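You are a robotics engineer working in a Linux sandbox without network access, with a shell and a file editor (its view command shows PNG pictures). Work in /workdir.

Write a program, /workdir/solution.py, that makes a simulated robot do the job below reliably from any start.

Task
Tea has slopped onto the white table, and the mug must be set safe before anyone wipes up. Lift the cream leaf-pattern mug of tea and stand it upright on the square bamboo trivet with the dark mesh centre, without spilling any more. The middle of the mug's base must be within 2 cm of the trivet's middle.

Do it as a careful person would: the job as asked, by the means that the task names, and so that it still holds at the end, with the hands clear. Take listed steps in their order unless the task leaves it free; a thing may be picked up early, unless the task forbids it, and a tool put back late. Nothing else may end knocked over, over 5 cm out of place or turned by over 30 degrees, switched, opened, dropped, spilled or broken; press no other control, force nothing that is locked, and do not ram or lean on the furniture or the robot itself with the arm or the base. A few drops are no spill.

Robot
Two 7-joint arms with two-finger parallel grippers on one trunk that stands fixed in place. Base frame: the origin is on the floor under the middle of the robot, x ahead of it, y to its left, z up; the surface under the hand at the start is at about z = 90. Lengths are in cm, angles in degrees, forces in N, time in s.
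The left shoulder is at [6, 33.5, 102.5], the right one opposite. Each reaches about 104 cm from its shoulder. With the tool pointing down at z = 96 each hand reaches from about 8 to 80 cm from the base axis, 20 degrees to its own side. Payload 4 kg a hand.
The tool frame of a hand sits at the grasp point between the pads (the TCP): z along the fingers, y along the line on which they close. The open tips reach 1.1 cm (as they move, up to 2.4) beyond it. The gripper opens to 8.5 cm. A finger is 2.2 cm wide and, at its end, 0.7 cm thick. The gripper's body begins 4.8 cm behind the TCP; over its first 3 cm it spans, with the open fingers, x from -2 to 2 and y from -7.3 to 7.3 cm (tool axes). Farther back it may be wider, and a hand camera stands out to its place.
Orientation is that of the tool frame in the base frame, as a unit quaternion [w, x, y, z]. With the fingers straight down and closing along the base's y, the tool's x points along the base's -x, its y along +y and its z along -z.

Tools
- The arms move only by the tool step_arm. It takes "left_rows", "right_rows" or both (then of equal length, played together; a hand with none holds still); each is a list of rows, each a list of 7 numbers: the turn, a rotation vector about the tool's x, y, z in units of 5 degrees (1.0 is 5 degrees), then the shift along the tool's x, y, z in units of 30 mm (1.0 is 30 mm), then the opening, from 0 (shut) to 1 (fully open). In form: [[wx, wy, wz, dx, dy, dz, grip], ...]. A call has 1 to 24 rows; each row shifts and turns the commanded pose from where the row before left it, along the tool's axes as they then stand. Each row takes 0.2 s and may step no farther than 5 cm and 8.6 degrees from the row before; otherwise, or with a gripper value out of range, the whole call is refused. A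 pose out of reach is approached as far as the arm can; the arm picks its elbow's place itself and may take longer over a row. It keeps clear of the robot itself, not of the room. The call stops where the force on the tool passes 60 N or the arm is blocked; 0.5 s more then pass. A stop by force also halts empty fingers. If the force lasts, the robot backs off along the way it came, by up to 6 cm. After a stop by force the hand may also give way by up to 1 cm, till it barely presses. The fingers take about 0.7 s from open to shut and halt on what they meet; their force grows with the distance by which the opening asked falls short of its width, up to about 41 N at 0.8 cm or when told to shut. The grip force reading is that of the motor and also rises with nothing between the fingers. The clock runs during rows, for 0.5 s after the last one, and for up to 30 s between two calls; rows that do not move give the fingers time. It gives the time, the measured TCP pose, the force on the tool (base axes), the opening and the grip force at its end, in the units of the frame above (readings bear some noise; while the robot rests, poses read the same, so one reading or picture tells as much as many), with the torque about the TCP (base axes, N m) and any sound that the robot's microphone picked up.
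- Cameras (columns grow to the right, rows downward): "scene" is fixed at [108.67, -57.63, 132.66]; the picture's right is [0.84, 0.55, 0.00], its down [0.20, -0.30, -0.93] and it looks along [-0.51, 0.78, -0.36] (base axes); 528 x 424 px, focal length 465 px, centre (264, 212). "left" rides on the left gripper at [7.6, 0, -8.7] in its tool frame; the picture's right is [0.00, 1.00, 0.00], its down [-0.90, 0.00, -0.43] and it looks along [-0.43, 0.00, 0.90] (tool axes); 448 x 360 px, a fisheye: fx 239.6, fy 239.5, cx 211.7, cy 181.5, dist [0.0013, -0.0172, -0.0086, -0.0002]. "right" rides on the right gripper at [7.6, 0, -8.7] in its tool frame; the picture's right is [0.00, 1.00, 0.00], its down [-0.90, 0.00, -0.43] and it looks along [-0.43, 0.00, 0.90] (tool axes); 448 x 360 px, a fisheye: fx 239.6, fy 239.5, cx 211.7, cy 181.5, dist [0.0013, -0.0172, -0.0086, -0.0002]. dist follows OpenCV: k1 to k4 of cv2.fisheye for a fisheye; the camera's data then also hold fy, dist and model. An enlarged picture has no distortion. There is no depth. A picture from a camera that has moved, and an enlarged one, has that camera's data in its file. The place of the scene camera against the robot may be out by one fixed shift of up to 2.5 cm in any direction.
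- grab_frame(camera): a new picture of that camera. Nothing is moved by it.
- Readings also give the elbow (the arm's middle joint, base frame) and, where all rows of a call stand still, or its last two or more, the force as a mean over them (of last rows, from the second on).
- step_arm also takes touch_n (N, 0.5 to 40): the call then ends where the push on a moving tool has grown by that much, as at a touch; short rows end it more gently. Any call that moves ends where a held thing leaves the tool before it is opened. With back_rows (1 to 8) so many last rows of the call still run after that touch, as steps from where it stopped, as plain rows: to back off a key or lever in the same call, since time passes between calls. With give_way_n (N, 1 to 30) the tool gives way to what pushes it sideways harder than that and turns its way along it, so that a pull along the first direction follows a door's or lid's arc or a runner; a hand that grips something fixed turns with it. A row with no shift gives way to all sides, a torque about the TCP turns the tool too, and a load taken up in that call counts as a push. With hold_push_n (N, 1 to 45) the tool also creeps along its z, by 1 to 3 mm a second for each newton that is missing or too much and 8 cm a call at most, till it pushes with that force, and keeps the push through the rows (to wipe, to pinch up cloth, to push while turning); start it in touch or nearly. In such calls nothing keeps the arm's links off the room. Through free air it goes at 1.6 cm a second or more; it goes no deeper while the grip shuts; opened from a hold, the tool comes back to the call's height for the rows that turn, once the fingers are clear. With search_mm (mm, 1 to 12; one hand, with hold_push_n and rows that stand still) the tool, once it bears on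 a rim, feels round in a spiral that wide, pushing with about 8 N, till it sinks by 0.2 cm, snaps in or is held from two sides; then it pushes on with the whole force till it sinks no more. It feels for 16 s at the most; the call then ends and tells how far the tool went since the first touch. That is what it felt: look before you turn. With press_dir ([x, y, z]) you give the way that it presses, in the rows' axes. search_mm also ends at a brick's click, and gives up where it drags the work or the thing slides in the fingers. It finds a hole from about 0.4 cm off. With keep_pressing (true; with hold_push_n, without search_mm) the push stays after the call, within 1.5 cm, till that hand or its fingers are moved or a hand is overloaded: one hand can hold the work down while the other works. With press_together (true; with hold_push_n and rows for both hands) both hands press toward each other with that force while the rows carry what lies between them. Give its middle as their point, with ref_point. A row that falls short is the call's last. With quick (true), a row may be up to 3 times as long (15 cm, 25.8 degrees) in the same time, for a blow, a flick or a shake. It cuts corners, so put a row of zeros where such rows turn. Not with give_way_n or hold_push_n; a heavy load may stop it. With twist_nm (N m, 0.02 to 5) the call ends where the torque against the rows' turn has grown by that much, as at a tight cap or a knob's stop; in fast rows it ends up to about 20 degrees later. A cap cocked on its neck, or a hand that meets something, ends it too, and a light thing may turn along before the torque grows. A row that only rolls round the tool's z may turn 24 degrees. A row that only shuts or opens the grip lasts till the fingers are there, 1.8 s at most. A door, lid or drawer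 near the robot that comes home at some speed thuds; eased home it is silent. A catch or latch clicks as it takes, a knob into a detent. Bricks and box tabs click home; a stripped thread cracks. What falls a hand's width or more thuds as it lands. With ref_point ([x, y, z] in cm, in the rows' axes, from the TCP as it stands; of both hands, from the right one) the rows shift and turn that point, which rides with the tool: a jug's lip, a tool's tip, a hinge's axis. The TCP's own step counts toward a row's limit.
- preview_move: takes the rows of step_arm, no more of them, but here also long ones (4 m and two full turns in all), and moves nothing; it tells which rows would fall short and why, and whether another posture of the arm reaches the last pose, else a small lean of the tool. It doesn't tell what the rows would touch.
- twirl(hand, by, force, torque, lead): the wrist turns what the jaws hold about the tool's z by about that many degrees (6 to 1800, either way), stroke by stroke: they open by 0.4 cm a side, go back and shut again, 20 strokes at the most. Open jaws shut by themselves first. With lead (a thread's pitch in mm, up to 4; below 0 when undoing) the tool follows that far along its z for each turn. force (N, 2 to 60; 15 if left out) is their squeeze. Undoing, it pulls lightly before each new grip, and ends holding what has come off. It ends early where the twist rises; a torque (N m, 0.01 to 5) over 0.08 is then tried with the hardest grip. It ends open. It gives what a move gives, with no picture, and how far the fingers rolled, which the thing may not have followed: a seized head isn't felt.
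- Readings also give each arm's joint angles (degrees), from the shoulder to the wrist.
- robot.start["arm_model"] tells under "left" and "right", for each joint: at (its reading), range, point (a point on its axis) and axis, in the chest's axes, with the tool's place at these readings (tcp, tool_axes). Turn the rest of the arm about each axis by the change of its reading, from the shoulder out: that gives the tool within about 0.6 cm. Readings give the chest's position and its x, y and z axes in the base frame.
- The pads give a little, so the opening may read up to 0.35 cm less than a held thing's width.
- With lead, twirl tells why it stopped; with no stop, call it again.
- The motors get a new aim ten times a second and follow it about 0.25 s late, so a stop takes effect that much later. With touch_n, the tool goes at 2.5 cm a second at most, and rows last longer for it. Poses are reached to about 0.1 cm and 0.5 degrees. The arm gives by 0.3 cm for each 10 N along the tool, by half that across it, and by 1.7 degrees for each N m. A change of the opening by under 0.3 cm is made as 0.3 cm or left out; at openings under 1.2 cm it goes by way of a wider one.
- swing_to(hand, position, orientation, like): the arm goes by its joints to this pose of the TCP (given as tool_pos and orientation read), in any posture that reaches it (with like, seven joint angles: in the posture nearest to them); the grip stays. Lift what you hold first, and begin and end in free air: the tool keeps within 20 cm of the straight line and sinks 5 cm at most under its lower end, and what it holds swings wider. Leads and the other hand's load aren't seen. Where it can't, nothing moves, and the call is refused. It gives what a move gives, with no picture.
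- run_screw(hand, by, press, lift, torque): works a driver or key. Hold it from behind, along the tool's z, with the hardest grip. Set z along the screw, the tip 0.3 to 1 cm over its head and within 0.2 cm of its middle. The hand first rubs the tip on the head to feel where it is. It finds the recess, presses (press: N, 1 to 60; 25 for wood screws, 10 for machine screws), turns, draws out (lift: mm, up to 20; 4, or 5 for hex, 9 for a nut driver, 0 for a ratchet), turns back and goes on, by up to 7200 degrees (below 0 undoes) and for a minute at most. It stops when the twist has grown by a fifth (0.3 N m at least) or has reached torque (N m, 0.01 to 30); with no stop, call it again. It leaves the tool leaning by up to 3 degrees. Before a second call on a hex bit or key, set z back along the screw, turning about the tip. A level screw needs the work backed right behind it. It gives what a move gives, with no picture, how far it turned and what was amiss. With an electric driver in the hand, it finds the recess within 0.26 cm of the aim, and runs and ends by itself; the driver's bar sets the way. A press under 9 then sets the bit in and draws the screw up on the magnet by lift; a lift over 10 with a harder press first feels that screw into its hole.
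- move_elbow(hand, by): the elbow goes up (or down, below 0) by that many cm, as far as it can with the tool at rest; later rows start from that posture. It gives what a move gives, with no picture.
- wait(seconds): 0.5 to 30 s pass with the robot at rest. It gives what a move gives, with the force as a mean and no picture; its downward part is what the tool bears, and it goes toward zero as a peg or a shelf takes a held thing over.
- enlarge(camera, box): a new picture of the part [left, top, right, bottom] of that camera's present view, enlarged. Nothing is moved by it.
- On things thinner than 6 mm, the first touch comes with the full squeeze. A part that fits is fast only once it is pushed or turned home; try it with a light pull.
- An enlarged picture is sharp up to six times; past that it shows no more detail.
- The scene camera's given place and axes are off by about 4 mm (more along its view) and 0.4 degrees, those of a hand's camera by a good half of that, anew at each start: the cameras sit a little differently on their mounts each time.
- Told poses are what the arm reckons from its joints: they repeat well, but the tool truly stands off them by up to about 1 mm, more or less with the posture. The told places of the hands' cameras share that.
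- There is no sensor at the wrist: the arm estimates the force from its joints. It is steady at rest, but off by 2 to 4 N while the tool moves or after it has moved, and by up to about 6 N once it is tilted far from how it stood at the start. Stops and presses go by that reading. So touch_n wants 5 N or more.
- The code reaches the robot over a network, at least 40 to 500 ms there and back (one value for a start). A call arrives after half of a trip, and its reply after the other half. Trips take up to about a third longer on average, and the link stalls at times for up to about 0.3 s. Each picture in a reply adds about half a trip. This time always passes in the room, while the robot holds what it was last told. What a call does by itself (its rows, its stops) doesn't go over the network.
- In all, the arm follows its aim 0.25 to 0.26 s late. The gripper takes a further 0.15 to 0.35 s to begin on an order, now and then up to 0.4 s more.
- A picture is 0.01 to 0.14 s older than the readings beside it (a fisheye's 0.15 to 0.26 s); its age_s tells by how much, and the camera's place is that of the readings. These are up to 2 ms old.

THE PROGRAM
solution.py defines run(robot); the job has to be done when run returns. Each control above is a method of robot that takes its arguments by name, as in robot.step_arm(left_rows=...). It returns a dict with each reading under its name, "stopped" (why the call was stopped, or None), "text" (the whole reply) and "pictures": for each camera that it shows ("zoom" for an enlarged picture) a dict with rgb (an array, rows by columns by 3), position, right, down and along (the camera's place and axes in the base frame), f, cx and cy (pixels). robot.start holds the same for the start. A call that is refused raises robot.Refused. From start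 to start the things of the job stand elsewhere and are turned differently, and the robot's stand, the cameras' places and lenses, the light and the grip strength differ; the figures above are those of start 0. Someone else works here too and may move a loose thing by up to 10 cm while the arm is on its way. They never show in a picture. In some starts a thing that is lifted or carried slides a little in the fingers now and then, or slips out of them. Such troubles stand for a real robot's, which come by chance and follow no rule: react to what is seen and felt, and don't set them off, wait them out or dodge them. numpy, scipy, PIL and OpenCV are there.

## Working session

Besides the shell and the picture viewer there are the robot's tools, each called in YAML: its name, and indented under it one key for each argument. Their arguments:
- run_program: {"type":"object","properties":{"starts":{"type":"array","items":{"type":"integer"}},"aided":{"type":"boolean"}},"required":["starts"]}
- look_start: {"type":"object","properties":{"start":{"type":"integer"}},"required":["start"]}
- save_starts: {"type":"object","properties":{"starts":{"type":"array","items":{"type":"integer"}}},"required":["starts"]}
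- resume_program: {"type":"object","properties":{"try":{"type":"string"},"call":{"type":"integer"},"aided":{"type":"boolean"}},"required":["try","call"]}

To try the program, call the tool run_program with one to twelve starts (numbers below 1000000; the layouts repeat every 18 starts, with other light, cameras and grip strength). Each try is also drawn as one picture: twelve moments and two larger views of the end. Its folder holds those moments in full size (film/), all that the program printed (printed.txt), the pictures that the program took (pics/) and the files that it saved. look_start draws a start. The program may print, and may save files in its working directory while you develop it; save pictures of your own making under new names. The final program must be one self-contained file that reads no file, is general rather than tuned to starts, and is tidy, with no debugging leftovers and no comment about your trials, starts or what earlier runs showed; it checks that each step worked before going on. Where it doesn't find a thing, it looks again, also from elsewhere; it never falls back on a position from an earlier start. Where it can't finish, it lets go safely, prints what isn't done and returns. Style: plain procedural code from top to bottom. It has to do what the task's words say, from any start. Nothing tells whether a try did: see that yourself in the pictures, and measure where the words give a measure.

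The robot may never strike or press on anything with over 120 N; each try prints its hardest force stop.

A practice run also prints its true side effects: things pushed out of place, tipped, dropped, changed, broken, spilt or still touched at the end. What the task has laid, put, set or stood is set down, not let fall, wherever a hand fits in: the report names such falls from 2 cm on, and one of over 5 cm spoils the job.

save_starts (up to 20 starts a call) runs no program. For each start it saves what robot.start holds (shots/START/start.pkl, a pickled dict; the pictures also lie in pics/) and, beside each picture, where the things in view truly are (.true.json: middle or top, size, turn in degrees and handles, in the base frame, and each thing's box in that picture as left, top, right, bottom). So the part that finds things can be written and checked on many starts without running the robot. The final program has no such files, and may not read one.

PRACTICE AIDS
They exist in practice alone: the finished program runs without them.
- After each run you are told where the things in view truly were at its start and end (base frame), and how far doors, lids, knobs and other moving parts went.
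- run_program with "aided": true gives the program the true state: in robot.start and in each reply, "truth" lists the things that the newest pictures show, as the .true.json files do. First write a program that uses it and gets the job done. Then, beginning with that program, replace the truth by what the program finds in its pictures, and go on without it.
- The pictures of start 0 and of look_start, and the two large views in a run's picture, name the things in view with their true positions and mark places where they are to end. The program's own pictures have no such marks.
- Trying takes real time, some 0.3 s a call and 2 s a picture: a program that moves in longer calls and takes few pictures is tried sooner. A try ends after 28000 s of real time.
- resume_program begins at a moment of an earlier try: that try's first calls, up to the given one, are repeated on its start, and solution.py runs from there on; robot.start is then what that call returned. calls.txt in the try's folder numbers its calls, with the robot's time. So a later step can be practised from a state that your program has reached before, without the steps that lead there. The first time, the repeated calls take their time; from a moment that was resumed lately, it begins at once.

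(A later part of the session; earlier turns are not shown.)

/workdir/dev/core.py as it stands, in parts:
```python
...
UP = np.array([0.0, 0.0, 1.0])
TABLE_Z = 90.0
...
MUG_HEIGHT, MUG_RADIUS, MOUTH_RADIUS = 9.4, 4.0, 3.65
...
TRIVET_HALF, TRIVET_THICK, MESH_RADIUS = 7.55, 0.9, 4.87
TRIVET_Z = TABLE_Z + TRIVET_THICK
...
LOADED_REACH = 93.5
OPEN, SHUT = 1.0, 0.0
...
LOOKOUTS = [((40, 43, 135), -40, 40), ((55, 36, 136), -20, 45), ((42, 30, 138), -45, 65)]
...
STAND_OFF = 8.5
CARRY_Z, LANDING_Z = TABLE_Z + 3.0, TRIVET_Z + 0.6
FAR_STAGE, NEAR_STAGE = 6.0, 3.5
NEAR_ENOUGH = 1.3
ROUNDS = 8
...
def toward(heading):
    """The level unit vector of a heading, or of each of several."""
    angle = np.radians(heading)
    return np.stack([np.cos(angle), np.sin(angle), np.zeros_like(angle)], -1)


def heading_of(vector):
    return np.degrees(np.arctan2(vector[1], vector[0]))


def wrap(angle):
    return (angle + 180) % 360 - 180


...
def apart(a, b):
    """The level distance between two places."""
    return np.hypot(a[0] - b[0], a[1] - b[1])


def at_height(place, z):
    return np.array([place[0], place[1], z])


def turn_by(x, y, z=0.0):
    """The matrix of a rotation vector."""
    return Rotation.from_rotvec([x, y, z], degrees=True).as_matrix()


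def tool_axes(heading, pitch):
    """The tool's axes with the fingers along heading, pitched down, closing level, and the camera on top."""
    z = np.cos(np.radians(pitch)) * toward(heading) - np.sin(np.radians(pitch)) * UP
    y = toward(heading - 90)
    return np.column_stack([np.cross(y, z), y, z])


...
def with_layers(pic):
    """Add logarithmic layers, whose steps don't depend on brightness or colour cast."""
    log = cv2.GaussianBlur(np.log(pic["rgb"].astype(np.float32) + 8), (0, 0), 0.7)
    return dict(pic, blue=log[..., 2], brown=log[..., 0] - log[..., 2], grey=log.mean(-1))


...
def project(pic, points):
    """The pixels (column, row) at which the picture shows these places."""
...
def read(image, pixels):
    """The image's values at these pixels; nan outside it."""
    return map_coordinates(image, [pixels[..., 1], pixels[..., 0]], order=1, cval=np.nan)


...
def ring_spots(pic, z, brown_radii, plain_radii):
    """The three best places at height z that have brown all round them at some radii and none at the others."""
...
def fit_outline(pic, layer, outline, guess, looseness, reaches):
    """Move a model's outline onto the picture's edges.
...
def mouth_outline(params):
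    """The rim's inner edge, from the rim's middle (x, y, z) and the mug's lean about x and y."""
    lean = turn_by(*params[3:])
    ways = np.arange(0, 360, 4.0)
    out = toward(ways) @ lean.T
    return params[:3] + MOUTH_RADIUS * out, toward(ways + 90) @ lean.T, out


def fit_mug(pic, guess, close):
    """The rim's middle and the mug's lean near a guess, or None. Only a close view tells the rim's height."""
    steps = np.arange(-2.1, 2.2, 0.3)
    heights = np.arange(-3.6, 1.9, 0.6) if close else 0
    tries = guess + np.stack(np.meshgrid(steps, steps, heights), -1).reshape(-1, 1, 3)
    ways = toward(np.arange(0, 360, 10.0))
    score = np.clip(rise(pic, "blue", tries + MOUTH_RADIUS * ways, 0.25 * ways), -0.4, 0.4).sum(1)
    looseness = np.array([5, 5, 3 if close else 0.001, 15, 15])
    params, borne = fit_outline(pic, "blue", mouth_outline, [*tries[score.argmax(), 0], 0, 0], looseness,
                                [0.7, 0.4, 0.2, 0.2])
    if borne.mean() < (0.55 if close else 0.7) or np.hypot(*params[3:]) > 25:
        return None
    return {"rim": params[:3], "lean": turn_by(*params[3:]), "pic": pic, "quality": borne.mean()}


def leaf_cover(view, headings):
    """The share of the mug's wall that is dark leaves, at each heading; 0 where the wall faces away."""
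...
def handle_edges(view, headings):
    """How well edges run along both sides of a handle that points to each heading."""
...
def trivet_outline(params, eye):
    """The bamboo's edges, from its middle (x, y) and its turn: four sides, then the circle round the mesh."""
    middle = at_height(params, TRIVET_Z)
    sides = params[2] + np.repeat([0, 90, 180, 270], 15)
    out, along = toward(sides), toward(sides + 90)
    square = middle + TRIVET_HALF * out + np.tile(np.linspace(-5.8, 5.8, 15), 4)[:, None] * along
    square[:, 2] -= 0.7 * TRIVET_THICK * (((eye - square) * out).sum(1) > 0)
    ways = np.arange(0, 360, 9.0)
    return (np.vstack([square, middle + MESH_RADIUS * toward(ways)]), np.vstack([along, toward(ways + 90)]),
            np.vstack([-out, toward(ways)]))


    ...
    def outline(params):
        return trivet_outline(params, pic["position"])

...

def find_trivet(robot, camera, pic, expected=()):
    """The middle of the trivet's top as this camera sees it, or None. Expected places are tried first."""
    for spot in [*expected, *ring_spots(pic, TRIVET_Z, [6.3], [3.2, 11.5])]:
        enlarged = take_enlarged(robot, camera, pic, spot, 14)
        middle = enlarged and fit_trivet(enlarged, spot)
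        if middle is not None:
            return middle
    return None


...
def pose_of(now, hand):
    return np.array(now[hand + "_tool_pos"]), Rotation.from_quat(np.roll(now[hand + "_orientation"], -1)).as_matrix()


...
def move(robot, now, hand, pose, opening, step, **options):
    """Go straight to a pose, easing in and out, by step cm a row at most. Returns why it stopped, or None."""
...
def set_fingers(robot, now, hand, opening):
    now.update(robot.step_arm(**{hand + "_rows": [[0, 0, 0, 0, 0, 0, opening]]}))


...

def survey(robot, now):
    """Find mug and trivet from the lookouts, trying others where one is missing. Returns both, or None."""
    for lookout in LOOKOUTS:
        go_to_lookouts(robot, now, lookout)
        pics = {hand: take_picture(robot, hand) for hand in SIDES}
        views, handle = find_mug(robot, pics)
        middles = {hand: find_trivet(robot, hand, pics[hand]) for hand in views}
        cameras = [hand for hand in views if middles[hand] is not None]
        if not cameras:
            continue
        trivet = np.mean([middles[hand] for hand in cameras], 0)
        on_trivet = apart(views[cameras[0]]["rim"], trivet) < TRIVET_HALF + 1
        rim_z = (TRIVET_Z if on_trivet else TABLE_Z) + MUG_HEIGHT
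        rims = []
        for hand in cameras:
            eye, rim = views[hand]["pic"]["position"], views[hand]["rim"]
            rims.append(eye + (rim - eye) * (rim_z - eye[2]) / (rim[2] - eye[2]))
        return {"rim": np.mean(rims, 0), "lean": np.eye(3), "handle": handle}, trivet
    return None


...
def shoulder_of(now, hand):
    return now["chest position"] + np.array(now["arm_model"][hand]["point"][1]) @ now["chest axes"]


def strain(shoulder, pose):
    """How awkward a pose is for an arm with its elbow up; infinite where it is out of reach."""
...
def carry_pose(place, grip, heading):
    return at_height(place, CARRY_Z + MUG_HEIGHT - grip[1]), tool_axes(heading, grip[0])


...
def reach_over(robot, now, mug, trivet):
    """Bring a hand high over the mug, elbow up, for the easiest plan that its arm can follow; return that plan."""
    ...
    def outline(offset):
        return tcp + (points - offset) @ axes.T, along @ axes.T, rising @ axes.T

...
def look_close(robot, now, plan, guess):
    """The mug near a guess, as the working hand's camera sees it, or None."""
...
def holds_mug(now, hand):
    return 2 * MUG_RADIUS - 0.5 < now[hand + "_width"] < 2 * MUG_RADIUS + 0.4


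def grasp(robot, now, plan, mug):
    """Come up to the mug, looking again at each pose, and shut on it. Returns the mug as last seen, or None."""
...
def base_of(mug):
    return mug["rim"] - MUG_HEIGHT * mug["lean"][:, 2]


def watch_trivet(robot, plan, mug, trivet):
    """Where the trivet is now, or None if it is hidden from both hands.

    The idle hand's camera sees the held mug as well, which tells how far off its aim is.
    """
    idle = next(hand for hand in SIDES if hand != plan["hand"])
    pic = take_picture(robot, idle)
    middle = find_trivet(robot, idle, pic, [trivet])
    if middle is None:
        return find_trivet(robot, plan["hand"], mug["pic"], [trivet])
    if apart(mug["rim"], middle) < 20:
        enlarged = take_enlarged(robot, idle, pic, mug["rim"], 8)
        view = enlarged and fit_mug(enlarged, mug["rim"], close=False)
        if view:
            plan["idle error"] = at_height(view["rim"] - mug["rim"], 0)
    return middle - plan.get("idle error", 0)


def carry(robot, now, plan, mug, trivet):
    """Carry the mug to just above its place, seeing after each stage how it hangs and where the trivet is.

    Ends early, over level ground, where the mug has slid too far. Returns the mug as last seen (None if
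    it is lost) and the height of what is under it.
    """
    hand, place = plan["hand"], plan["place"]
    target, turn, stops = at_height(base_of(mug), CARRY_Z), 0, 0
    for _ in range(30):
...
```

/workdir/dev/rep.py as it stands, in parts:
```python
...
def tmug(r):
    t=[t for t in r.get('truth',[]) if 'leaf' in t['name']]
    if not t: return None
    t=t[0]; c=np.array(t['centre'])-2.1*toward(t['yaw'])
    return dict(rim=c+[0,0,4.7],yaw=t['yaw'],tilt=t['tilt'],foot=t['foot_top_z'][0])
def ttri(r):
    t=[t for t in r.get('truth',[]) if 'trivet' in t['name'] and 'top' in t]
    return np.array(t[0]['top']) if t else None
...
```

```bash
cd /workdir && python3 - <<'E'
p='dev/core.py'; s=open(p).read()
def rep(a,b):
    global s
    assert s.count(a)==1,(s.count(a),a)
    s=s.replace(a,b)
rep('''    """The bamboo's edges, from its middle (x, y) and its turn: four sides, then the circle round the mesh."""
    middle = at_height(params, TRIVET_Z)
''','''    """The bamboo's rounded edges, from its middle (x, y) and its turn: four sides, then the circle round the mesh."""
    middle = at_height(params, TRIVET_Z - 0.2)
''')
rep('''def survey(robot, now):
    """Find mug and trivet from the lookouts, trying others where one is missing. Returns both, or None."""''',
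'''def survey(robot, now, trivet_hints):
    """Find mug and trivet from the lookouts, trying others where one is missing. Returns both, or None."""''')
rep('find_trivet(robot, hand, pics[hand]) for','find_trivet(robot, hand, pics[hand], trivet_hints) for')
rep('def find_trivet(robot, camera, pic, expected=()):','def find_trivet(robot, camera, pic, hints):')
rep('or None. Expected places are tried first."""','or None. It is sought at the hints first."""')
rep('for spot in [*expected, *ring_spots','for spot in [*hints, *ring_spots')
a=s.index('def carry(robot'); 
s=s[:a]+'''def reason_to_regrip(now, plan, mug, place):
    """Why this grip won't bring the mug to its place, or None."""
    tcp, axes = pose_of(now, plan["hand"])
    mug_axis, axis_as_gripped = mug["lean"][:, 2], axes @ tool_axes(0, plan["grip"][0])[2]
    if (mug["rim"] - tcp) @ mug_axis < 1.5 or mug_axis @ axis_as_gripped < np.cos(np.radians(8)):
        return "The mug has slid in the fingers"
    if strain(shoulder_of(now, plan["hand"]), carry_pose(place, plan["grip"], plan["last heading"])) == np.inf:
        return "The trivet has gone out of this grip's reach"
    return None


def carry(robot, now, plan, mug, trivet):
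    """Carry the mug to just above its place, seeing after each stage how it hangs and where the trivet is.

    Ends early, over the bare table where it can, if the grip won't do. Returns the trivet's latest place.
    """
    hand, place = plan["hand"], plan["place"]
    shoulder = shoulder_of(now, hand)
    target, turn, stops = at_height(base_of(mug), CARRY_Z), 0, 0
    for _ in range(30):
        # The stage puts the middle of the mug's base on the target, with the mug upright.
        tcp, axes = pose_of(now, hand)
        change = turn_by(0, 0, turn) @ mug["lean"].T
        rim_in_hand = axes.T @ (mug["rim"] - tcp)
        pose = target + change @ (tcp - base_of(mug)), change @ axes
        stops += bool(move(robot, now, hand, pose, SHUT, 0.6, touch_n=14))

        tcp, axes = pose_of(now, hand)
        mug = holds_mug(now, hand) and look_close(robot, now, plan, tcp + axes @ rim_in_hand)
        if not mug or stops > 2:
            print("The arm keeps being stopped." if mug else "The mug has slipped from its place in the fingers.")
            break
        trivet = watch_trivet(robot, plan, mug, trivet)
        if plan["to trivet"]:
            short = np.clip(apart(trivet, shoulder) - LOADED_REACH - 1, 0, 0.5)
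            place = trivet - short * toward(heading_of(trivet - shoulder))

        base = base_of(mug)
        left, turn_left = apart(base, place), wrap(plan["last heading"] - heading_of(axes[:, 2]))
        if left < 0.4 and (plan["to trivet"] or abs(turn_left) < 5):
            break
        over_table = base[2] < TABLE_Z + 0.4 or apart(base, trivet) > np.sqrt(2) * TRIVET_HALF + MUG_RADIUS
        reason = reason_to_regrip(now, plan, mug, place)
        if reason and over_table:
            print(f"{reason}; setting it down for a new grip.")
            break

        # Stages are short near the trivet, lest a mug that slips shove it. The last ones go just above it,
        # where a sagging arm can only rest the mug on it.
        gone = min(left, NEAR_STAGE if apart(base, trivet) < 18 else FAR_STAGE)
        share = gone / max(left, 1e-6)
        turn = np.clip(share * turn_left, -20, 20)
        landing = plan["to trivet"] and left - gone < NEAR_STAGE
        target = at_height(base + share * (place - base), LANDING_Z if landing else CARRY_Z)
    return trivet


def set_down(robot, now, plan):
    """Lower the mug until it is felt to bear on something twice at the same height, and tell whether it did."""
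    hand, lowest = plan["hand"], TABLE_Z + MUG_HEIGHT - plan["grip"][1] - 1.5
    last_touch = np.inf
    for _ in range(5):
        tcp, axes = pose_of(now, hand)
        if not move(robot, now, hand, (at_height(tcp, lowest), axes), SHUT, 0.2, touch_n=7):
            return False
        touch = pose_of(now, hand)[0][2]
        if last_touch - touch < 0.4:
            return True
        last_touch = touch
    return False


def let_go(robot, now, hand):
    """Open the fingers and, where they are near the table, draw them back along themselves."""
    set_fingers(robot, now, hand, OPEN)
    tcp, axes = pose_of(now, hand)
    if tcp[2] < TABLE_Z + MUG_HEIGHT + 7:
        move(robot, now, hand, (tcp - STAND_OFF * axes[:, 2], axes), OPEN, 1)


def run(robot):
    now, trivet_hints = dict(robot.start), []
    for rounds_left in range(ROUNDS, -1, -1):
        found = survey(robot, now, trivet_hints)
        if not found:
            print("Not done: the mug and the trivet can't both be seen from any lookout.")
            return
        mug, trivet = found
        miss = apart(mug["rim"], trivet)
        if miss < NEAR_ENOUGH:
            print(f"Done: the mug stands {miss:.1f} cm from the trivet's middle.")
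            return
        plan = rounds_left and reach_over(robot, now, mug, trivet)
        if not plan:
            print(f"Not done: the mug stands {miss:.1f} cm from the trivet's middle.")
            return

        try:
            mug = grasp(robot, now, plan, mug)
            if mug:
                trivet_hints = [carry(robot, now, plan, mug, trivet)]
        except robot.Refused as refusal:
            print(f"The robot refused a step: {refusal}")
        if holds_mug(now, plan["hand"]) and not set_down(robot, now, plan):
            print("The mug wasn't felt to touch down, though it is as low as the table.")
        let_go(robot, now, plan["hand"])
'''
rep('''    """Where the trivet is now, or None if it is hidden from both hands.
''','''    """Where the trivet is now; where it last was if it is hidden from both hands.
''')
rep('''    if middle is None:
        return find_trivet(robot, plan["hand"], mug["pic"], [trivet])
''','''    if middle is None:
        middle = find_trivet(robot, plan["hand"], mug["pic"], [trivet])
        return trivet if middle is None else middle
''')
open(p,'w').write(s)
E
cat dev/core.py dev/tail.py > solution.py; grep -n "holds_mug" -A2 dev/core.py | head -8
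```

```text
512:def holds_mug(now, hand):
513-    return 2 * MUG_RADIUS - 0.5 < now[hand + "_width"] < 2 * MUG_RADIUS + 0.4
514-
--
532:    if not holds_mug(now, hand):
533-        print("The fingers didn't shut on the mug's body.")
534-        return None
--
```

run_program:
  starts: [111,113,117,118,120,122,123,124,125]
  aided: true

```text
start 111: the program ran to its end; ended at 120 s after 82 calls; force stops 0; side effects: none; picture: runs/010_start111/film.png
truly, at the start (base frame, cm): leaf pattern mug middle [58.9, -32.1, 94.7], turned 57.0 degrees; bamboo trivet top [88.1, -4.9, 90.9], turned 168.0 degrees
truly, at the end (base frame, cm): leaf pattern mug middle [89.5, -3.8, 95.6], turned 40.0 degrees; bamboo trivet top [88.1, -4.9, 90.9], turned 168.0 degrees
Done: the mug stands 0.3 cm from the trivet's middle.

start 113: the program ran to its end; ended at 110 s after 74 calls; force stops 0; side effects: none; picture: runs/010_start113/film.png
truly, at the start (base frame, cm): leaf pattern mug middle [55.8, -15.6, 94.7], turned 57.0 degrees; bamboo trivet top [83.2, -20.1, 90.9], turned 34.0 degrees
truly, at the end (base frame, cm): leaf pattern mug middle [84.8, -19.0, 95.6], turned 20.0 degrees; bamboo trivet top [83.2, -20.1, 90.9], turned 34.0 degrees
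Done: the mug stands 0.7 cm from the trivet's middle.

start 117: the program ran to its end; ended at 121 s after 79 calls; force stops 0; side effects: none; picture: runs/010_start117/film.png
truly, at the start (base frame, cm): leaf pattern mug middle [56.2, -23.6, 94.7], turned 57.0 degrees; bamboo trivet top [92.7, -8.8, 90.9], turned 94.0 degrees; paper napkin middle [65.0, -44.2, 91.2], its own corners [[65.3, -32.1, 91.1], [53.2, -41.8, 91.2], [64.6, -56.2, 91.0], [76.8, -46.6, 91.2]], 100% lying open; paper napkin middle [65.3, -44.3, 91.5], its own corners [[65.2, -32.8, 93.2], [53.4, -42.2, 91.4], [65.3, -56.3, 91.4], [77.1, -46.3, 91.5]], 100% lying open; paper napkin middle [65.2, -44.0, 90.8], its own corners [[65.3, -32.0, 90.8], [53.3, -41.9, 90.8], [65.0, -56.1, 90.7], [77.0, -46.2, 90.8]], 100% lying open; paper napkin middle [65.6, -44.3, 91.3], its own corners [[65.4, -32.3, 91.3], [53.7, -42.4, 91.3], [65.8, -56.3, 91.2], [77.5, -46.2, 91.3]], 100% lying open; paper napkin middle [65.5, -44.5, 90.9], its own corners [[65.2, -32.4, 90.9], [53.6, -42.7, 90.9], [65.7, -56.5, 90.8], [77.4, -46.2, 90.9]], 100% lying open; paper napkin middle [65.2, -43.9, 90.3], its own corners [[65.4, -31.9, 90.3], [53.4, -41.6, 90.3], [65.0, -55.9, 90.1], [77.0, -46.1, 90.3]], 100% lying open; paper napkin middle [65.2, -44.4, 90.4], its own corners [[65.6, -32.3, 90.4], [53.4, -42.0, 90.4], [64.9, -56.4, 90.2], [77.0, -46.7, 90.4]], 100% lying open
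truly, at the end (base frame, cm): leaf pattern mug middle [94.6, -8.1, 95.6], turned 26.0 degrees; bamboo trivet top [92.7, -8.8, 90.9], turned 94.0 degrees
Done: the mug stands 0.3 cm from the trivet's middle.

start 118: the program ran to its end; ended at 88 s after 69 calls; force stops 0; side effects: none; picture: runs/010_start118/film.png
truly, at the start (base frame, cm): leaf pattern mug middle [49.0, -14.2, 94.7], turned 57.0 degrees; bamboo trivet top [71.7, 5.2, 90.9], turned -44.0 degrees
truly, at the end (base frame, cm): leaf pattern mug middle [73.1, 6.6, 95.6], turned 34.0 degrees; bamboo trivet top [71.7, 5.3, 90.9], turned -44.0 degrees
Done: the mug stands 0.2 cm from the trivet's middle.

start 120: the program ran to its end; ended at 154 s after 110 calls; force stops 0; side effects: none; picture: runs/010_start120/film.png
truly, at the start (base frame, cm): leaf pattern mug middle [56.9, -19.9, 94.7], turned 57.0 degrees; bamboo trivet top [84.3, 10.6, 90.9], turned 82.0 degrees; paper napkin middle [61.4, -47.7, 91.2], its own corners [[61.8, -35.7, 91.1], [49.7, -45.3, 91.2], [61.1, -59.7, 91.0], [73.2, -50.1, 91.2]], 100% lying open; paper napkin middle [61.7, -47.8, 91.5], its own corners [[61.7, -36.3, 93.2], [49.9, -45.8, 91.4], [61.7, -59.8, 91.4], [73.6, -49.8, 91.5]], 100% lying open; paper napkin middle [61.6, -47.6, 90.8], its own corners [[61.8, -35.6, 90.8], [49.8, -45.4, 90.8], [61.5, -59.6, 90.7], [73.5, -49.8, 90.8]], 100% lying open; paper napkin middle [62.1, -47.8, 91.3], its own corners [[61.9, -35.8, 91.3], [50.2, -46.0, 91.3], [62.2, -59.9, 91.2], [73.9, -49.7, 91.3]], 100% lying open; paper napkin middle [61.7, -47.4, 90.3], its own corners [[61.9, -35.4, 90.3], [49.8, -45.2, 90.3], [61.5, -59.4, 90.1], [73.5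, -49.7, 90.3]], 100% lying open; paper napkin middle [62.0, -47.9, 91.0], its own corners [[62.1, -35.9, 91.0], [50.2, -45.8, 91.0], [62.0, -59.9, 90.9], [73.9, -50.0, 91.0]], 100% lying open; paper napkin middle [61.7, -47.9, 90.4], its own corners [[62.0, -35.9, 90.4], [49.9, -45.5, 90.4], [61.4, -59.9, 90.2], [73.5, -50.3, 90.4]], 100% lying open; paper napkin middle [61.7, -47.6, 90.1], its own corners [[61.5, -35.6, 90.1], [49.8, -45.8, 90.0], [62.0, -59.6, 89.9], [73.6, -49.3, 90.1]], 100% lying open
truly, at the end (base frame, cm): leaf pattern mug middle [86.1, 11.6, 95.6], turned 39.0 degrees; bamboo trivet top [84.3, 10.6, 90.9], turned 82.0 degrees
The mug has slid in the fingers; setting it down for a new grip.
Done: the mug stands 0.2 cm from the trivet's middle.

start 122: the program ran to its end; ended at 92 s after 71 calls; force stops 0; side effects: none; picture: runs/010_start122/film.png
truly, at the start (base frame, cm): leaf pattern mug middle [68.0, 4.9, 94.7], turned 57.0 degrees; bamboo trivet top [93.9, -2.1, 90.9], turned -4.0 degrees; paper napkin middle [61.4, -47.7, 91.2], its own corners [[61.8, -35.7, 91.1], [49.7, -45.3, 91.2], [61.1, -59.7, 91.0], [73.2, -50.1, 91.2]], 100% lying open; paper napkin middle [61.7, -47.8, 91.5], its own corners [[61.7, -36.3, 93.2], [49.9, -45.7, 91.4], [61.7, -59.8, 91.4], [73.6, -49.8, 91.5]], 100% lying open; paper napkin middle [61.6, -47.6, 90.8], its own corners [[61.8, -35.6, 90.8], [49.8, -45.4, 90.8], [61.5, -59.6, 90.7], [73.5, -49.8, 90.8]], 100% lying open; paper napkin middle [61.7, -47.4, 90.3], its own corners [[61.9, -35.4, 90.3], [49.9, -45.2, 90.3], [61.5, -59.4, 90.1], [73.5, -49.7, 90.3]], 100% lying open; paper napkin middle [62.1, -47.8, 91.3], its own corners [[61.9, -35.8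, 91.3], [50.2, -46.0, 91.3], [62.2, -59.9, 91.2], [74.0, -49.7, 91.3]], 100% lying open; paper napkin middle [61.8, -47.6, 90.1], its own corners [[61.5, -35.5, 90.1], [49.9, -45.8, 90.0], [62.1, -59.6, 89.9], [73.7, -49.3, 90.1]], 100% lying open; paper napkin middle [61.9, -47.8, 90.5], its own corners [[61.9, -35.8, 90.5], [50.0, -45.7, 90.5], [61.8, -59.9, 90.4], [73.7, -50.0, 90.5]], 100% lying open; paper napkin middle [61.7, -47.9, 90.4], its own corners [[62.0, -35.9, 90.4], [49.9, -45.5, 90.4], [61.4, -59.9, 90.2], [73.5, -50.3, 90.4]], 100% lying open; paper napkin middle [62.0, -47.6, 90.2], its own corners [[61.8, -35.6, 90.2], [50.1, -45.8, 90.1], [62.2, -59.7, 90.0], [73.9, -49.5, 90.2]], 100% lying open
truly, at the end (base frame, cm): leaf pattern mug middle [95.2, -1.0, 95.6], turned 29.0 degrees; bamboo trivet top [94.0, -2.1, 90.9], turned -4.0 degrees
Done: the mug stands 0.4 cm from the trivet's middle.

start 123: the program ran to its end; ended at 89 s after 77 calls; force stops 0; side effects: none; picture: runs/010_start123/film.png
truly, at the start (base frame, cm): leaf pattern mug middle [69.5, -13.8, 94.7], turned 57.0 degrees; bamboo trivet top [93.8, 5.8, 90.9], turned -42.0 degrees
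truly, at the end (base frame, cm): leaf pattern mug middle [95.0, 7.1, 95.6], turned 39.0 degrees; bamboo trivet top [93.8, 5.8, 90.9], turned -42.0 degrees
Done: the mug stands 0.2 cm from the trivet's middle.

start 124: the program ran to its end; ended at 155 s after 91 calls; force stops 0; side effects: none; picture: runs/010_start124/film.png
truly, at the start (base frame, cm): leaf pattern mug middle [80.1, -21.8, 94.7], turned 57.0 degrees; bamboo trivet top [60.2, -16.5, 90.9], turned -140.0 degrees; bamboo trivet middle [60.2, -16.4, 90.4], turned -136.0 degrees
truly, at the end (base frame, cm): leaf pattern mug middle [61.0, -14.5, 95.6], turned 67.0 degrees; bamboo trivet top [60.2, -16.5, 90.9], turned -140.0 degrees
The mug has slid in the fingers; setting it down for a new grip.
Done: the mug stands 0.0 cm from the trivet's middle.

start 125: the program ran to its end; ended at 114 s after 71 calls; force stops 0; side effects: none; picture: runs/010_start125/film.png
truly, at the start (base frame, cm): leaf pattern mug middle [72.5, 7.8, 94.7], turned 57.0 degrees; bamboo trivet top [86.8, 24.5, 90.9], turned 10.0 degrees
truly, at the end (base frame, cm): leaf pattern mug middle [87.7, 25.8, 95.6], turned 56.0 degrees; bamboo trivet top [86.9, 24.5, 90.9], turned 10.0 degrees
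Done: the mug stands 0.3 cm from the trivet's middle.
```

```bash
cd /workdir && python3 dev/rep.py '010_*' | cut -c1-200 | uniq -c; python3 dev/rep.py '010_start113' v | cut -c1-200 | grep -v grab_frame | grep -v enlarge | tail -22
```

```text
      1 010_start111 t=116.2 elbow>=127 stops=2
      1   survey mug err [-0.0  0.3  0.0] handle err 3 trivet err [0.1 0.1] true miss 41.9
      1   plan right (20, 3.0, 0, 54) hd 46->29 to [88.2 -4.8 90.9] True
      1   survey mug err [-0.1  0.3  0.0] handle err 8 trivet err [0.0 0.1] true miss 0.3
      1 010_start113 t=107.5 elbow>=127 stops=2
      1   survey mug err [ 0.3 -0.3  0.0] handle err 9 trivet err [ 0.5 -0.7] true miss 28.7
      1   plan right (20, 3.0, 0, 54) hd 66->29 to [ 83.7 -20.8  90.9] True
      2       trivet [ 1.0 -1.3]
      1   survey mug err [0.2 0.0 0.0] handle err 106 trivet err [0.5 0.4] true miss 0.5
      1 010_start117 t=119.3 elbow>=125 stops=2
      1   survey mug err [0.1 0.0 0.0] handle err 0 trivet err [ 0.3 -0.0] true miss 41.1
      1   plan right (20, 3.0, 0, 54) hd 57->26 to [93.0 -8.8 90.9] True
      1   survey mug err [0.3 0.1 0.0] handle err 7 trivet err [0.1 0.0] true miss 0.2
      1 010_start118 t=85.9 elbow>=126 stops=2
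      1   survey mug err [ 0.2 -0.1  0.0] handle err 3 trivet err [0.1 0.0] true miss 31.9
      1   plan right (20, 3.0, 0, 54) hd 74->51 to [71.8  5.2 90.9] True
      1   survey mug err [ 0.2 -0.0  0.0] handle err 11 trivet err [-0.0 -0.1] true miss 0.4
      1 010_start120 t=152.2 elbow>=125 stops=4
      1   survey mug err [-0.0  0.0  0.0] handle err 3 trivet err [ 0.2 -0.3] true miss 43.1
      1   plan right (20, 3.0, 0, 54) hd 60->39 to [84.5 10.3 90.9] True
      1       trivet [ 0.7 -0.3]
      1   survey mug err [-0.0  0.0  0.0] handle err 0 trivet err [ 0.2 -0.3] true miss 43.4
      1   plan right (20, 3.0, 0, 54) hd 60->39 to [84.5 10.3 90.9] True
      4       trivet [ 0.8 -0.3]
      1   survey mug err [-0.0 -0.2  0.0] handle err 6 trivet err [ 0.2 -0.4] true miss 0.4
      1 010_start122 t=90.2 elbow>=121 stops=2
      1   survey mug err [0.4 0.1 0.0] handle err 0 trivet err [ 0.9 -0.1] true miss 27.5
      1   plan right (20, 3.0, 0, 54) hd 57->29 to [94.8 -2.2 90.9] True
      1       trivet [1.5 0.0]
      1       trivet [ 1.5 -0.4]
      1   survey mug err [ 0.8 -0.0  0.0] handle err 10 trivet err [0.6 0.2] true miss 0.6
      1 010_start123 t=88.4 elbow>=118 stops=2
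      1   survey mug err [0.2 0.2 0.0] handle err 9 trivet err [0.4 0.3] true miss 33.2
      1   plan left (20, 3.0, 0, 54) hd 12->-7 to [94.2  6.1 90.9] True
      1   survey mug err [0.4 0.1 0.0] handle err 6 trivet err [0.1 0.2] true miss 0.4
      1 010_start124 t=150.9 elbow>=121 stops=4
      1   survey mug err [ 0.2 -0.2  0.0] handle err 0 trivet err [ 0.1 -0.2] true miss 20.0
      1   plan right (20, 3.0, 0, 54) hd 44->57 to [ 60.3 -16.7  90.9] True
      1   !! slid to depth -0.5 tilt 0 foot 90.0 to trivet 14.1 w 8.19 stop=
      1   survey mug err [ 0.2 -0.1  0.0] handle err 3 trivet err [ 0.2 -0.1] true miss 14.0
      1   plan right (20, 3.0, 0, 54) hd 46->57 to [ 60.4 -16.6  90.9] True
      1   survey mug err [ 0.1 -0.2  0.0] handle err 5 trivet err [ 0.1 -0.1] true miss 0.1
      1 010_start125 t=110.9 elbow>=116 stops=2
      1   survey mug err [ 0.4 -0.1  0.0] handle err 3 trivet err [ 0.6 -0.0] true miss 24.1
      1   plan left (20, 3.0, 0, 54) hd 6->4 to [87.4 24.5 90.9] True
      1       trivet [0.7 0.5]
      1   !! slid to depth 2.2 tilt 4 foot 92.0 to trivet 7.6 w 8.0 stop=
      1   survey mug err [0.6 0.2 0.0] handle err 4 trivet err [ 0.4 -0.0] true miss 0.6
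    step_arm t=66.0 [ 73.5 -19.4  99.3] F[ 1.3  1.9 -8.2] w8.14 mug[ 73.4 -19.3 102.5] tilt 0 
      look [ 0.2  0.2 -0.2] tilt 0.1 q 0.99
      trivet [-0.1  0.5]
    step_arm t=71.3 [ 77.0 -19.4  99.4] F[-0.3  1.4 -9.8] w8.14 mug[ 76.9 -19.4 102.6] tilt 1 
      look [ 0.1  0.1 -0.2] tilt 0.0 q 0.98
      trivet [-0.0  0.6]
    step_arm t=76.7 [ 80.5 -19.5  97.8] F[ 0.1  1.5 -8.4] w8.14 mug[ 80.4 -19.6 101.0] tilt 0 
      look [ 0.2  0.1 -0.1] tilt 0.3 q 0.99
      trivet [0.2 0.2]
    step_arm t=81.7 [ 83.3 -20.0  97.9] F[-0.7  2.2 -7.5] w8.14 mug[ 83.2 -20.0 101.1] tilt 1 
      look [ 0.2  0.1 -0.2] tilt 0.4 q 1.00
      trivet [-0.2  0.6]
    step_arm t=85.4 [ 82.9 -19.6  97.8] F[ 0.3 -0.5 -7.2] w8.14 mug[ 82.9 -19.6 101.0] tilt 1 
      look [ 0.1  0.1 -0.1] tilt 0.4 q 1.00
      trivet [-0.2  0.6]
    step_arm t=91.1 [ 83.0 -19.6  97.2] F[ 2.4  1.2 -4.4] w8.14 mug[ 82.9 -19.6 100.3] tilt 1 stopped in row 14 (right hand): the force on the tool changed by as much as was 
    step_arm t=93.5 [ 82.9 -19.7  97.1] F[ 2.2  1.7 -4.0] w8.14 mug[ 82.8 -19.6 100.3] tilt 0 stopped in row 8 (right hand): the force on the tool changed by as much as was a
    step_arm t=94.9 [ 82.9 -19.7  97.2] F[ 1.5  1.6 -2.8] w8.53 mug[ 82.8 -19.7 100.3] tilt 0 
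    step_arm t=99.0 [ 75.9 -23.5 100.0] F[ 2.9 -0.1 -2.1] w8.53 mug[ 82.8 -19.7 100.3] tilt 0 
    step_arm t=102.4 [ 75.9 -23.6 120.0] F[-0.3  0.2 -3.6] w8.53 mug[ 82.8 -19.7 100.3] tilt 0 
    swing_to t=107.5 [ 40.0 -43.0 135.0] F[ 2.6  2.3 -0.1] w8.53 mug[ 82.8 -19.7 100.3] tilt 0 
  survey mug err [0.2 0.0 0.0] handle err 106 trivet err [0.5 0.4] true miss 0.5
```

```bash
cd /workdir && cat > dev/hand.py <<'E'
import pickle,sys,glob,numpy as np,cv2
sys.path.insert(0,'/workdir/dev')
from core import *
from rep import tmug,ttri
H=np.arange(0,360,3.0)
def cases(pats):
  for d in sorted(sum([glob.glob('/workdir/runs/'+a) for a in pats],[])):
    L=pickle.load(open(d+'/log.pkl','rb')); m=g=None; ins=False; res={}; k=0; hov=0
    for name,kw,r in L:
        m=tmug(r) or m; g2=ttri(r); g=g if g2 is None else g2
        if name=='>survey': ins=True; res={}
        if name=='enlarge' and ins:
            pic=with_layers(r['pictures']['zoom']); cam=kw['camera']
            c=np.array(pic['rgb'].shape[1::-1])/2
            if np.linalg.norm(project(pic,m['rim']-3*UP)-c)<70 and cam not in res:
                v=fit_mug(pic,m['rim'],False)
                if v: res[cam]=v
        if name=='<survey':
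            ins=False; k+=1
            yield d.split('/')[-1],k,res,m,apart(m['rim'],g)<8
if __name__=='__main__':
    C=list(cases(sys.argv[1:])); pickle.dump(C,open('/tmp/hand.pkl','wb'))
    for d,k,views,m,on in C:
        leaves=np.max([leaf_cover(v,H) for v in views.values()],0)
        sc=[handle_edges(v,H) for v in views.values()]
        score=sum(sc)-maximum_filter(leaves,13,mode='wrap')
        near=np.abs(wrap(H-m['yaw']))<20
        print(d,k,on,m['yaw'],'err',wrap(H[score.argmax()]-m['yaw']),f"margin {score[near].max()-score[~near].max():.2f}",[(wrap(H[s.argmax()]-m['yaw']),round(s.max(),2)) for s in sc])
E
python3 dev/hand.py '008_*' '009_*' '010_*' | sed 's/np.float64//g'
```

```text
008_start0 1 False 57.0 err 0.0 margin 0.57 [((0.0), np.float32(0.69)), ((153.0), np.float32(0.43))]
008_start0 2 False 55.0 err 2.0 margin 0.66 [((2.0), np.float32(0.7)), ((-151.0), np.float32(0.45))]
008_start0 3 True 53.0 err 4.0 margin 0.57 [((4.0), np.float32(0.82)), ((172.0), np.float32(0.54))]
008_start6 1 False 57.0 err 0.0 margin 0.52 [((0.0), np.float32(0.69)), ((0.0), np.float32(0.26))]
008_start6 2 False 50.0 err 4.0 margin 0.70 [((4.0), np.float32(0.89)), ((166.0), np.float32(0.44))]
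008_start6 3 True 37.0 err 2.0 margin 0.50 [((2.0), np.float32(0.93)), ((164.0), np.float32(0.61))]
008_start8 1 False 57.0 err 0.0 margin 0.82 [((0.0), np.float32(0.74)), ((0.0), np.float32(0.39))]
008_start8 2 False 59.0 err 1.0 margin 0.77 [((7.0), np.float32(0.66)), ((-5.0), np.float32(0.35))]
008_start8 3 True 23.0 err 4.0 margin 0.63 [((4.0), np.float32(0.87)), ((-122.0), np.float32(0.68))]
009_start109 1 False 57.0 err 0.0 margin 0.73 [((9.0), np.float32(0.73)), ((0.0), np.float32(0.4))]
009_start109 2 True 36.0 err 3.0 margin 0.78 [((3.0), np.float32(0.88)), ((168.0), np.float32(0.6))]
009_start110 1 False 57.0 err 0.0 margin 0.84 [((3.0), np.float32(0.85)), ((0.0), np.float32(0.45))]
009_start110 2 True 56.0 err 1.0 margin 0.60 [((1.0), np.float32(0.92)), ((-179.0), np.float32(0.77))]
009_start112 1 False 57.0 err 3.0 margin 0.48 [((9.0), np.float32(0.65)), ((-147.0), np.float32(0.26))]
009_start112 2 True 26.0 err 7.0 margin 0.71 [((7.0), np.float32(0.98)), ((157.0), np.float32(0.65))]
009_start115 1 False 57.0 err 0.0 margin 0.81 [((3.0), np.float32(0.73)), ((0.0), np.float32(0.45))]
009_start115 2 True 56.0 err 1.0 margin 0.60 [((1.0), np.float32(0.86)), ((148.0), np.float32(0.54))]
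009_start119 1 False 102.0 err 0.0 margin 1.02 [((0.0), np.float32(0.9)), ((3.0), np.float32(0.84))]
009_start119 2 True 101.0 err 1.0 margin 0.82 [((1.0), np.float32(0.88)), ((109.0), np.float32(0.71))]
009_start121 1 False 102.0 err 3.0 margin 0.63 [((0.0), np.float32(0.7)), ((3.0), np.float32(0.78))]
009_start121 2 True 100.0 err 2.0 margin 0.83 [((2.0), np.float32(0.92)), ((113.0), np.float32(0.71))]
010_start111 1 False 57.0 err 3.0 margin 0.63 [((3.0), np.float32(0.76)), ((3.0), np.float32(0.42))]
010_start111 2 True 40.0 err 5.0 margin 0.63 [((5.0), np.float32(0.94)), ((149.0), np.float32(0.55))]
010_start113 1 False 57.0 err 9.0 margin 0.70 [((9.0), np.float32(0.77)), ((0.0), np.float32(0.35))]
010_start113 2 True 20.0 err 7.0 margin 0.73 [((7.0), np.float32(0.93)), ((-137.0), np.float32(0.54))]
010_start117 1 False 57.0 err 0.0 margin 0.57 [((3.0), np.float32(0.64)), ((0.0), np.float32(0.43))]
010_start117 2 True 26.0 err 4.0 margin 0.55 [((4.0), np.float32(0.9)), ((-143.0), np.float32(0.69))]
010_start118 1 False 57.0 err 3.0 margin 0.88 [((3.0), np.float32(0.81)), ((-9.0), np.float32(0.25))]
010_start118 2 True 34.0 err 5.0 margin 0.60 [((5.0), np.float32(0.84)), ((-130.0), np.float32(0.48))]
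010_start120 1 False 57.0 err 3.0 margin 0.55 [((3.0), np.float32(0.78)), ((45.0), np.float32(0.33))]
010_start120 2 False 60.0 err 0.0 margin 0.71 [((0.0), np.float32(0.77)), ((42.0), np.float32(0.26))]
010_start120 3 True 39.0 err 6.0 margin 0.57 [((6.0), np.float32(0.84)), ((-141.0), np.float32(0.67))]
010_start122 1 False 57.0 err 0.0 margin 0.59 [((0.0), np.float32(0.64)), ((165.0), np.float32(0.41))]
010_start122 2 True 29.0 err 7.0 margin 0.59 [((7.0), np.float32(0.99)), ((-140.0), np.float32(0.68))]
010_start123 1 False 57.0 err 9.0 margin 0.31 [((0.0), np.float32(0.65)), ((72.0), np.float32(0.54))]
010_start123 2 True 39.0 err 6.0 margin 0.53 [((6.0), np.float32(0.88)), ((-144.0), np.float32(0.72))]
010_start124 1 False 57.0 err 0.0 margin 0.69 [((0.0), np.float32(0.8)), ((171.0), np.float32(0.4))]
010_start124 2 False 57.0 err 3.0 margin 0.47 [((3.0), np.float32(0.72)), ((174.0), np.float32(0.39))]
010_start124 3 True 67.0 err 2.0 margin 0.53 [((2.0), np.float32(0.89)), ((143.0), np.float32(0.69))]
010_start125 1 False 57.0 err 3.0 margin 0.64 [((3.0), np.float32(0.72)), ((153.0), np.float32(0.63))]
010_start125 2 True 56.0 err 4.0 margin 0.64 [((4.0), np.float32(0.87)), ((163.0), np.float32(0.55))]
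```

```bash
cd /workdir && python3 - <<'E'
import pickle,sys,numpy as np,cv2
sys.path.insert(0,'/workdir/dev')
from core import *
from rep import tmug,ttri
L=pickle.load(open('runs/010_start113/log.pkl','rb'))
i=[k for k,e in enumerate(L) if e[0]=='>survey'][-1]
pics={}; Z=[]
for name,kw,r in L[i:]:
    m=tmug(r) or locals().get('m')
    if name=='grab_frame': pics[kw['camera']]=with_layers(r['pictures'][kw['camera']])
    if name=='enlarge': print(kw); Z.append(with_layers(r['pictures']['zoom']))
spots=[ring_spots(p,99.4,[1.2,2.7],[4.6]) for p in pics.values()]; print(spots,m)
for z in Z[:2]:
    v=fit_mug(z,spots[0][0],False); print(v and (v['rim'],v['quality'],np.degrees(np.arccos(v['lean'][2,2]))))
    if v:
        H=np.arange(0,360,3.); s=handle_edges(v,H); print(H[s.argmax()],s.max(),s[7])
        for p in project(z,mouth_outline([*v['rim'],0,0])[0]): cv2.circle(z['rgb'],tuple(int(c) for c in p),1,(255,0,0),-1)
cv2.imwrite('/tmp/a.png',np.hstack([cv2.resize(z['rgb'],(448,448))[...,::-1] for z in Z[:4]]))
E
```

```text
{'camera': 'left', 'box': [240, 19, 295, 75]}
{'camera': 'right', 'box': [218, 61, 292, 134]}
{'camera': 'right', 'box': [198, 64, 287, 154]}
[[array([ 85.0, -22.0,  99.4]), array([62.0, -3.5, 99.4]), array([77.0, -5.5, 99.4])], [array([ 84.0, -19.0,  99.4]), array([ 73.0, -29.0,  99.4]), array([ 69.5, -25.0,  99.4])]] {'rim': array([ 82.8, -19.7, 100.3]), 'yaw': 20.0, 'tilt': 0, 'foot': 90.9}
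None
(array([ 83.9, -19.2,  99.4]), np.float64(0.8222222222222222), np.float64(1.5607333316200502))
237.0 0.56826043 0.2
```

View /tmp/a.png

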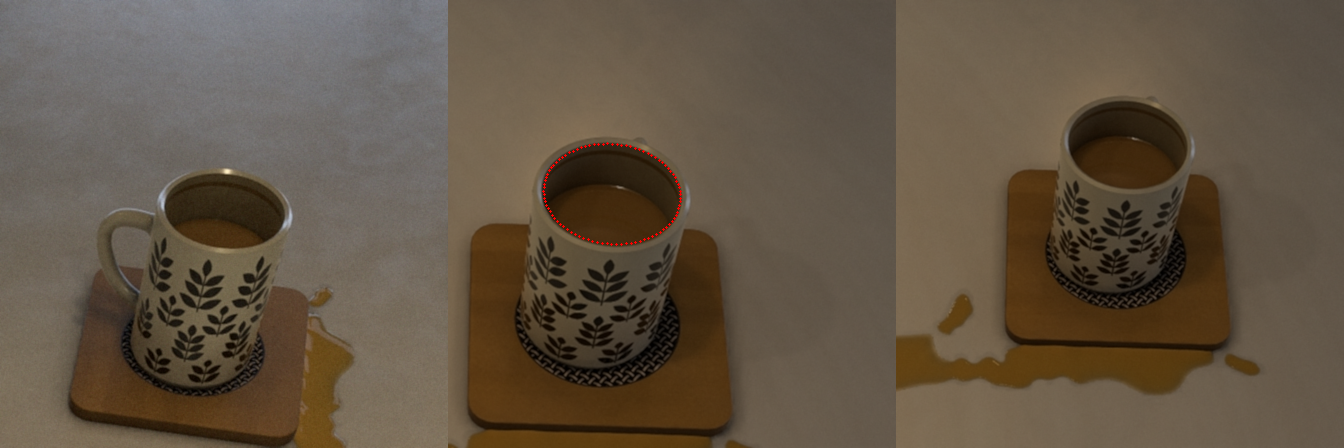

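```bash
cd /workdir && cat > /tmp/f.py <<'E'
import pickle,sys,numpy as np,cv2
sys.path.insert(0,'/workdir/dev')
from core import *
import core
L=pickle.load(open('runs/010_start113/log.pkl','rb'))
i=[k for k,e in enumerate(L) if e[0]=='>survey'][-1]
z=[with_layers(r['pictures']['zoom']) for n,k,r in L[i:] if n=='enlarge'][0]
fo=core.fit_outline; out=[]
def spy(pic,layer,outline,guess,*a):
    p,b=fo(pic,layer,outline,guess,*a); print(np.round(guess,1),np.round(p,1),b.mean())
    im=cv2.resize(pic['rgb'],None,fx=2,fy=2)
    for q,ok in zip(project(pic,outline(p)[0]),b): cv2.circle(im,tuple(int(2*c) for c in q),1,(0,255,0) if ok else (255,0,0),-1)
    out.append(im[250:600,250:700,::-1]); return p,b
core.fit_outline=spy
for g in ([85,-22,99.4],[82.8,-19.7,100.3],[84,-21,99.4]): fit_mug(z,np.array(g),False)
cv2.imwrite('/tmp/a.png',np.hstack(out))
E
python3 /tmp/f.py
```

```text
[ 84.7 -22.   99.4   0.    0. ] [ 84.7 -21.9  99.4  -0.7  -1. ] 0.6888888888888889
[ 83.7 -20.9 100.3   0.    0. ] [ 83.7 -20.8 100.3  -0.7  -0.3] 0.8777777777777778
[ 84.6 -21.9  99.4   0.    0. ] [ 84.7 -21.9  99.4  -0.7  -1. ] 0.7
```

View /tmp/a.png

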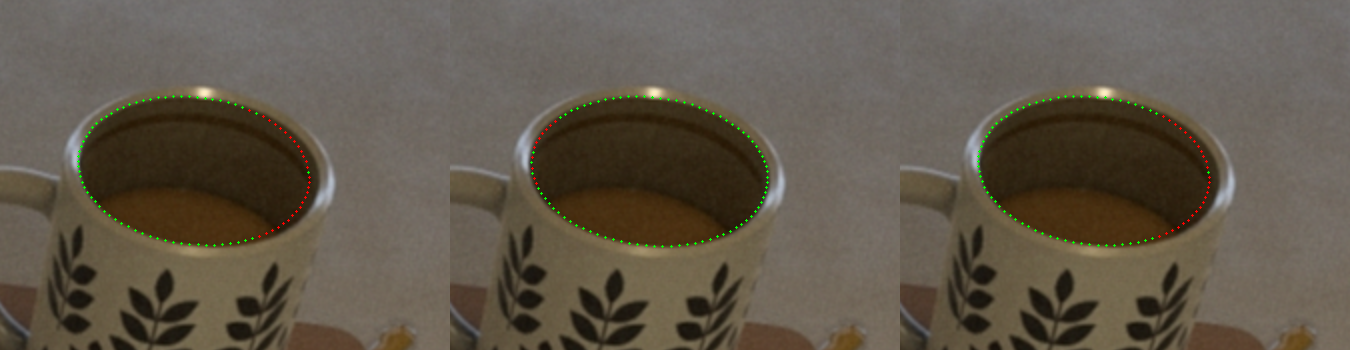

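```bash
cd /workdir && python3 - <<'E'
p='dev/core.py'; s=open(p).read()
def rep(a,b):
    global s
    assert s.count(a)==1,(s.count(a),a)
    s=s.replace(a,b)
rep('''    """The rim's inner edge, from the rim's middle (x, y, z) and the mug's lean about x and y."""
    lean = turn_by(*params[3:])
''','''    """The rim's inner edge, from the rim's middle (x, y, z), the mug's lean about x and y, and the edge's radius."""
    lean = turn_by(*params[3:5])
''')
rep('return params[:3] + MOUTH_RADIUS * out,','return params[:3] + params[5] * out,')
rep('''    looseness = np.array([5, 5, 3 if close else 0.001, 15, 15])
    params, borne = fit_outline(pic, "blue", mouth_outline, [*tries[score.argmax(), 0], 0, 0], looseness,
                                [0.7, 0.4, 0.2, 0.2])
    if borne.mean() < (0.55 if close else 0.7) or np.hypot(*params[3:]) > 25:
        return None
    return {"rim": params[:3], "lean": turn_by(*params[3:]), "pic": pic, "quality": borne.mean()}
''','''    start = [*tries[score.argmax(), 0], 0, 0, MOUTH_RADIUS]
    looseness = np.array([5, 5, 3, 15, 15, 0.0001] if close else [5, 5, 0.0001, 15, 15, 0.02])
    params, borne = fit_outline(pic, "blue", mouth_outline, start, looseness, [0.7, 0.4, 0.2, 0.2])
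    if borne.mean() < (0.55 if close else 0.7) or np.hypot(*params[3:5]) > 25:
        return None
    return {"rim": params[:3], "lean": turn_by(*params[3:5]), "pic": pic, "quality": borne.mean(), "radius": params[5]}
''')
rep('''    """Find mug and trivet from the lookouts, trying others where one is missing. Returns both, or None."""
    for lookout in LOOKOUTS:''','''    """Find mug and trivet, trying one lookout after another till both cameras see the mug. Returns both, or None."""
    found = None
    for lookout in LOOKOUTS:''')
rep('''        return {"rim": np.mean(rims, 0), "lean": np.eye(3), "handle": handle}, trivet
    return None
''','''        found = {"rim": np.mean(rims, 0), "lean": np.eye(3), "handle": handle}, trivet
        if len(views) == 2:
            break
    return found
''')
open(p,'w').write(s)
E
cat > dev/farfit.py <<'E'
import pickle,sys,glob,numpy as np
sys.path.insert(0,'/workdir/dev')
from core import *
np.set_printoptions(precision=2,suppress=True,linewidth=220,floatmode='fixed')
C=pickle.load(open('/tmp/hand.pkl','rb')); rng=np.random.default_rng(0); Q=[]
for d,k,views,m,on in C:
    for cam,v in views.items():
        pic=v['pic']; e=pic['position']; g=e+(m['rim']-e)*(99.4-e[2])/(m['rim'][2]-e[2])
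        w=fit_mug(pic,g+np.r_[rng.uniform(-1.5,1.5,2),0],False)
        if not w: print(d,k,cam,'FAIL'); continue
        Q.append((w['quality'],w['radius'],np.degrees(np.arccos(w['lean'][2,2])),apart(w['rim'],g),v['quality']))
Q=np.array(Q); print(len(Q),Q.mean(0),Q.min(0),Q.max(0))
E
python3 dev/farfit.py
```

```text
82 [0.96 3.68 0.65 0.43 0.99] [0.71 3.64 0.11 0.07 0.81] [1.00 3.72 2.26 1.44 1.00]
```

```bash
cd /workdir && sed -i 's/(0.55 if close else 0.7)/(0.55 if close else 0.65)/' dev/core.py && cat > dev/falsepos.py <<'E'
import pickle,sys,glob,numpy as np
sys.path.insert(0,'/workdir/dev')
from core import *
from rep import tmug,ttri
np.set_printoptions(precision=1,suppress=True,linewidth=220,floatmode='fixed')
bad=0;n=0
for d in sorted(sum([glob.glob('/workdir/runs/'+a) for a in sys.argv[1:]],[])):
    L=pickle.load(open(d+'/log.pkl','rb')); m=g=None; ins=False
    for name,kw,r in L:
        m=tmug(r) or m; g2=ttri(r); g=g if g2 is None else g2
        if name=='>survey': ins=True
        if name=='<survey': ins=False
        if name=='grab_frame' and ins:
            pic=with_layers(r['pictures'][kw['camera']]); e=pic['position']
            t=e+(m['rim']-e)*(99.4-e[2])/(m['rim'][2]-e[2])
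            ms=ring_spots(pic,99.4,[1.2,2.7],[4.6]); ts=ring_spots(pic,TRIVET_Z,[6.3],[3.2,11.5])
            rm=[i for i,s in enumerate(ms) if apart(s,t)<2.1]; rt=[i for i,s in enumerate(ts) if apart(s,g)<2.4]; n+=1
            if rm[:1]!=[0] or rt[:1]!=[0]: print(d.split('/')[-1],kw['camera'],'on' if apart(m['rim'],g)<8 else '','mug rank',rm,'trivet rank',rt,[round(apart(s,t),1) for s in ms],[round(apart(s,g),1) for s in ts])
print(n)
E
python3 dev/falsepos.py '008_*' '009_*' '010_*' | sed 's/np.float64//g'
```

```text
008_start0 right on mug rank [2] trivet rank [0] [(16.8), (20.3), (0.3)] [(0.6), (42.4), (53.6)]
009_start119 right on mug rank [1] trivet rank [0] [(50.5), (0.3), (17.6)] [(0.6), (47.3), (56.1)]
010_start113 left on mug rank [0] trivet rank [1] [(1.7), (27.8), (16.8)] [(11.5), (1.4), (20.8)]
82
```

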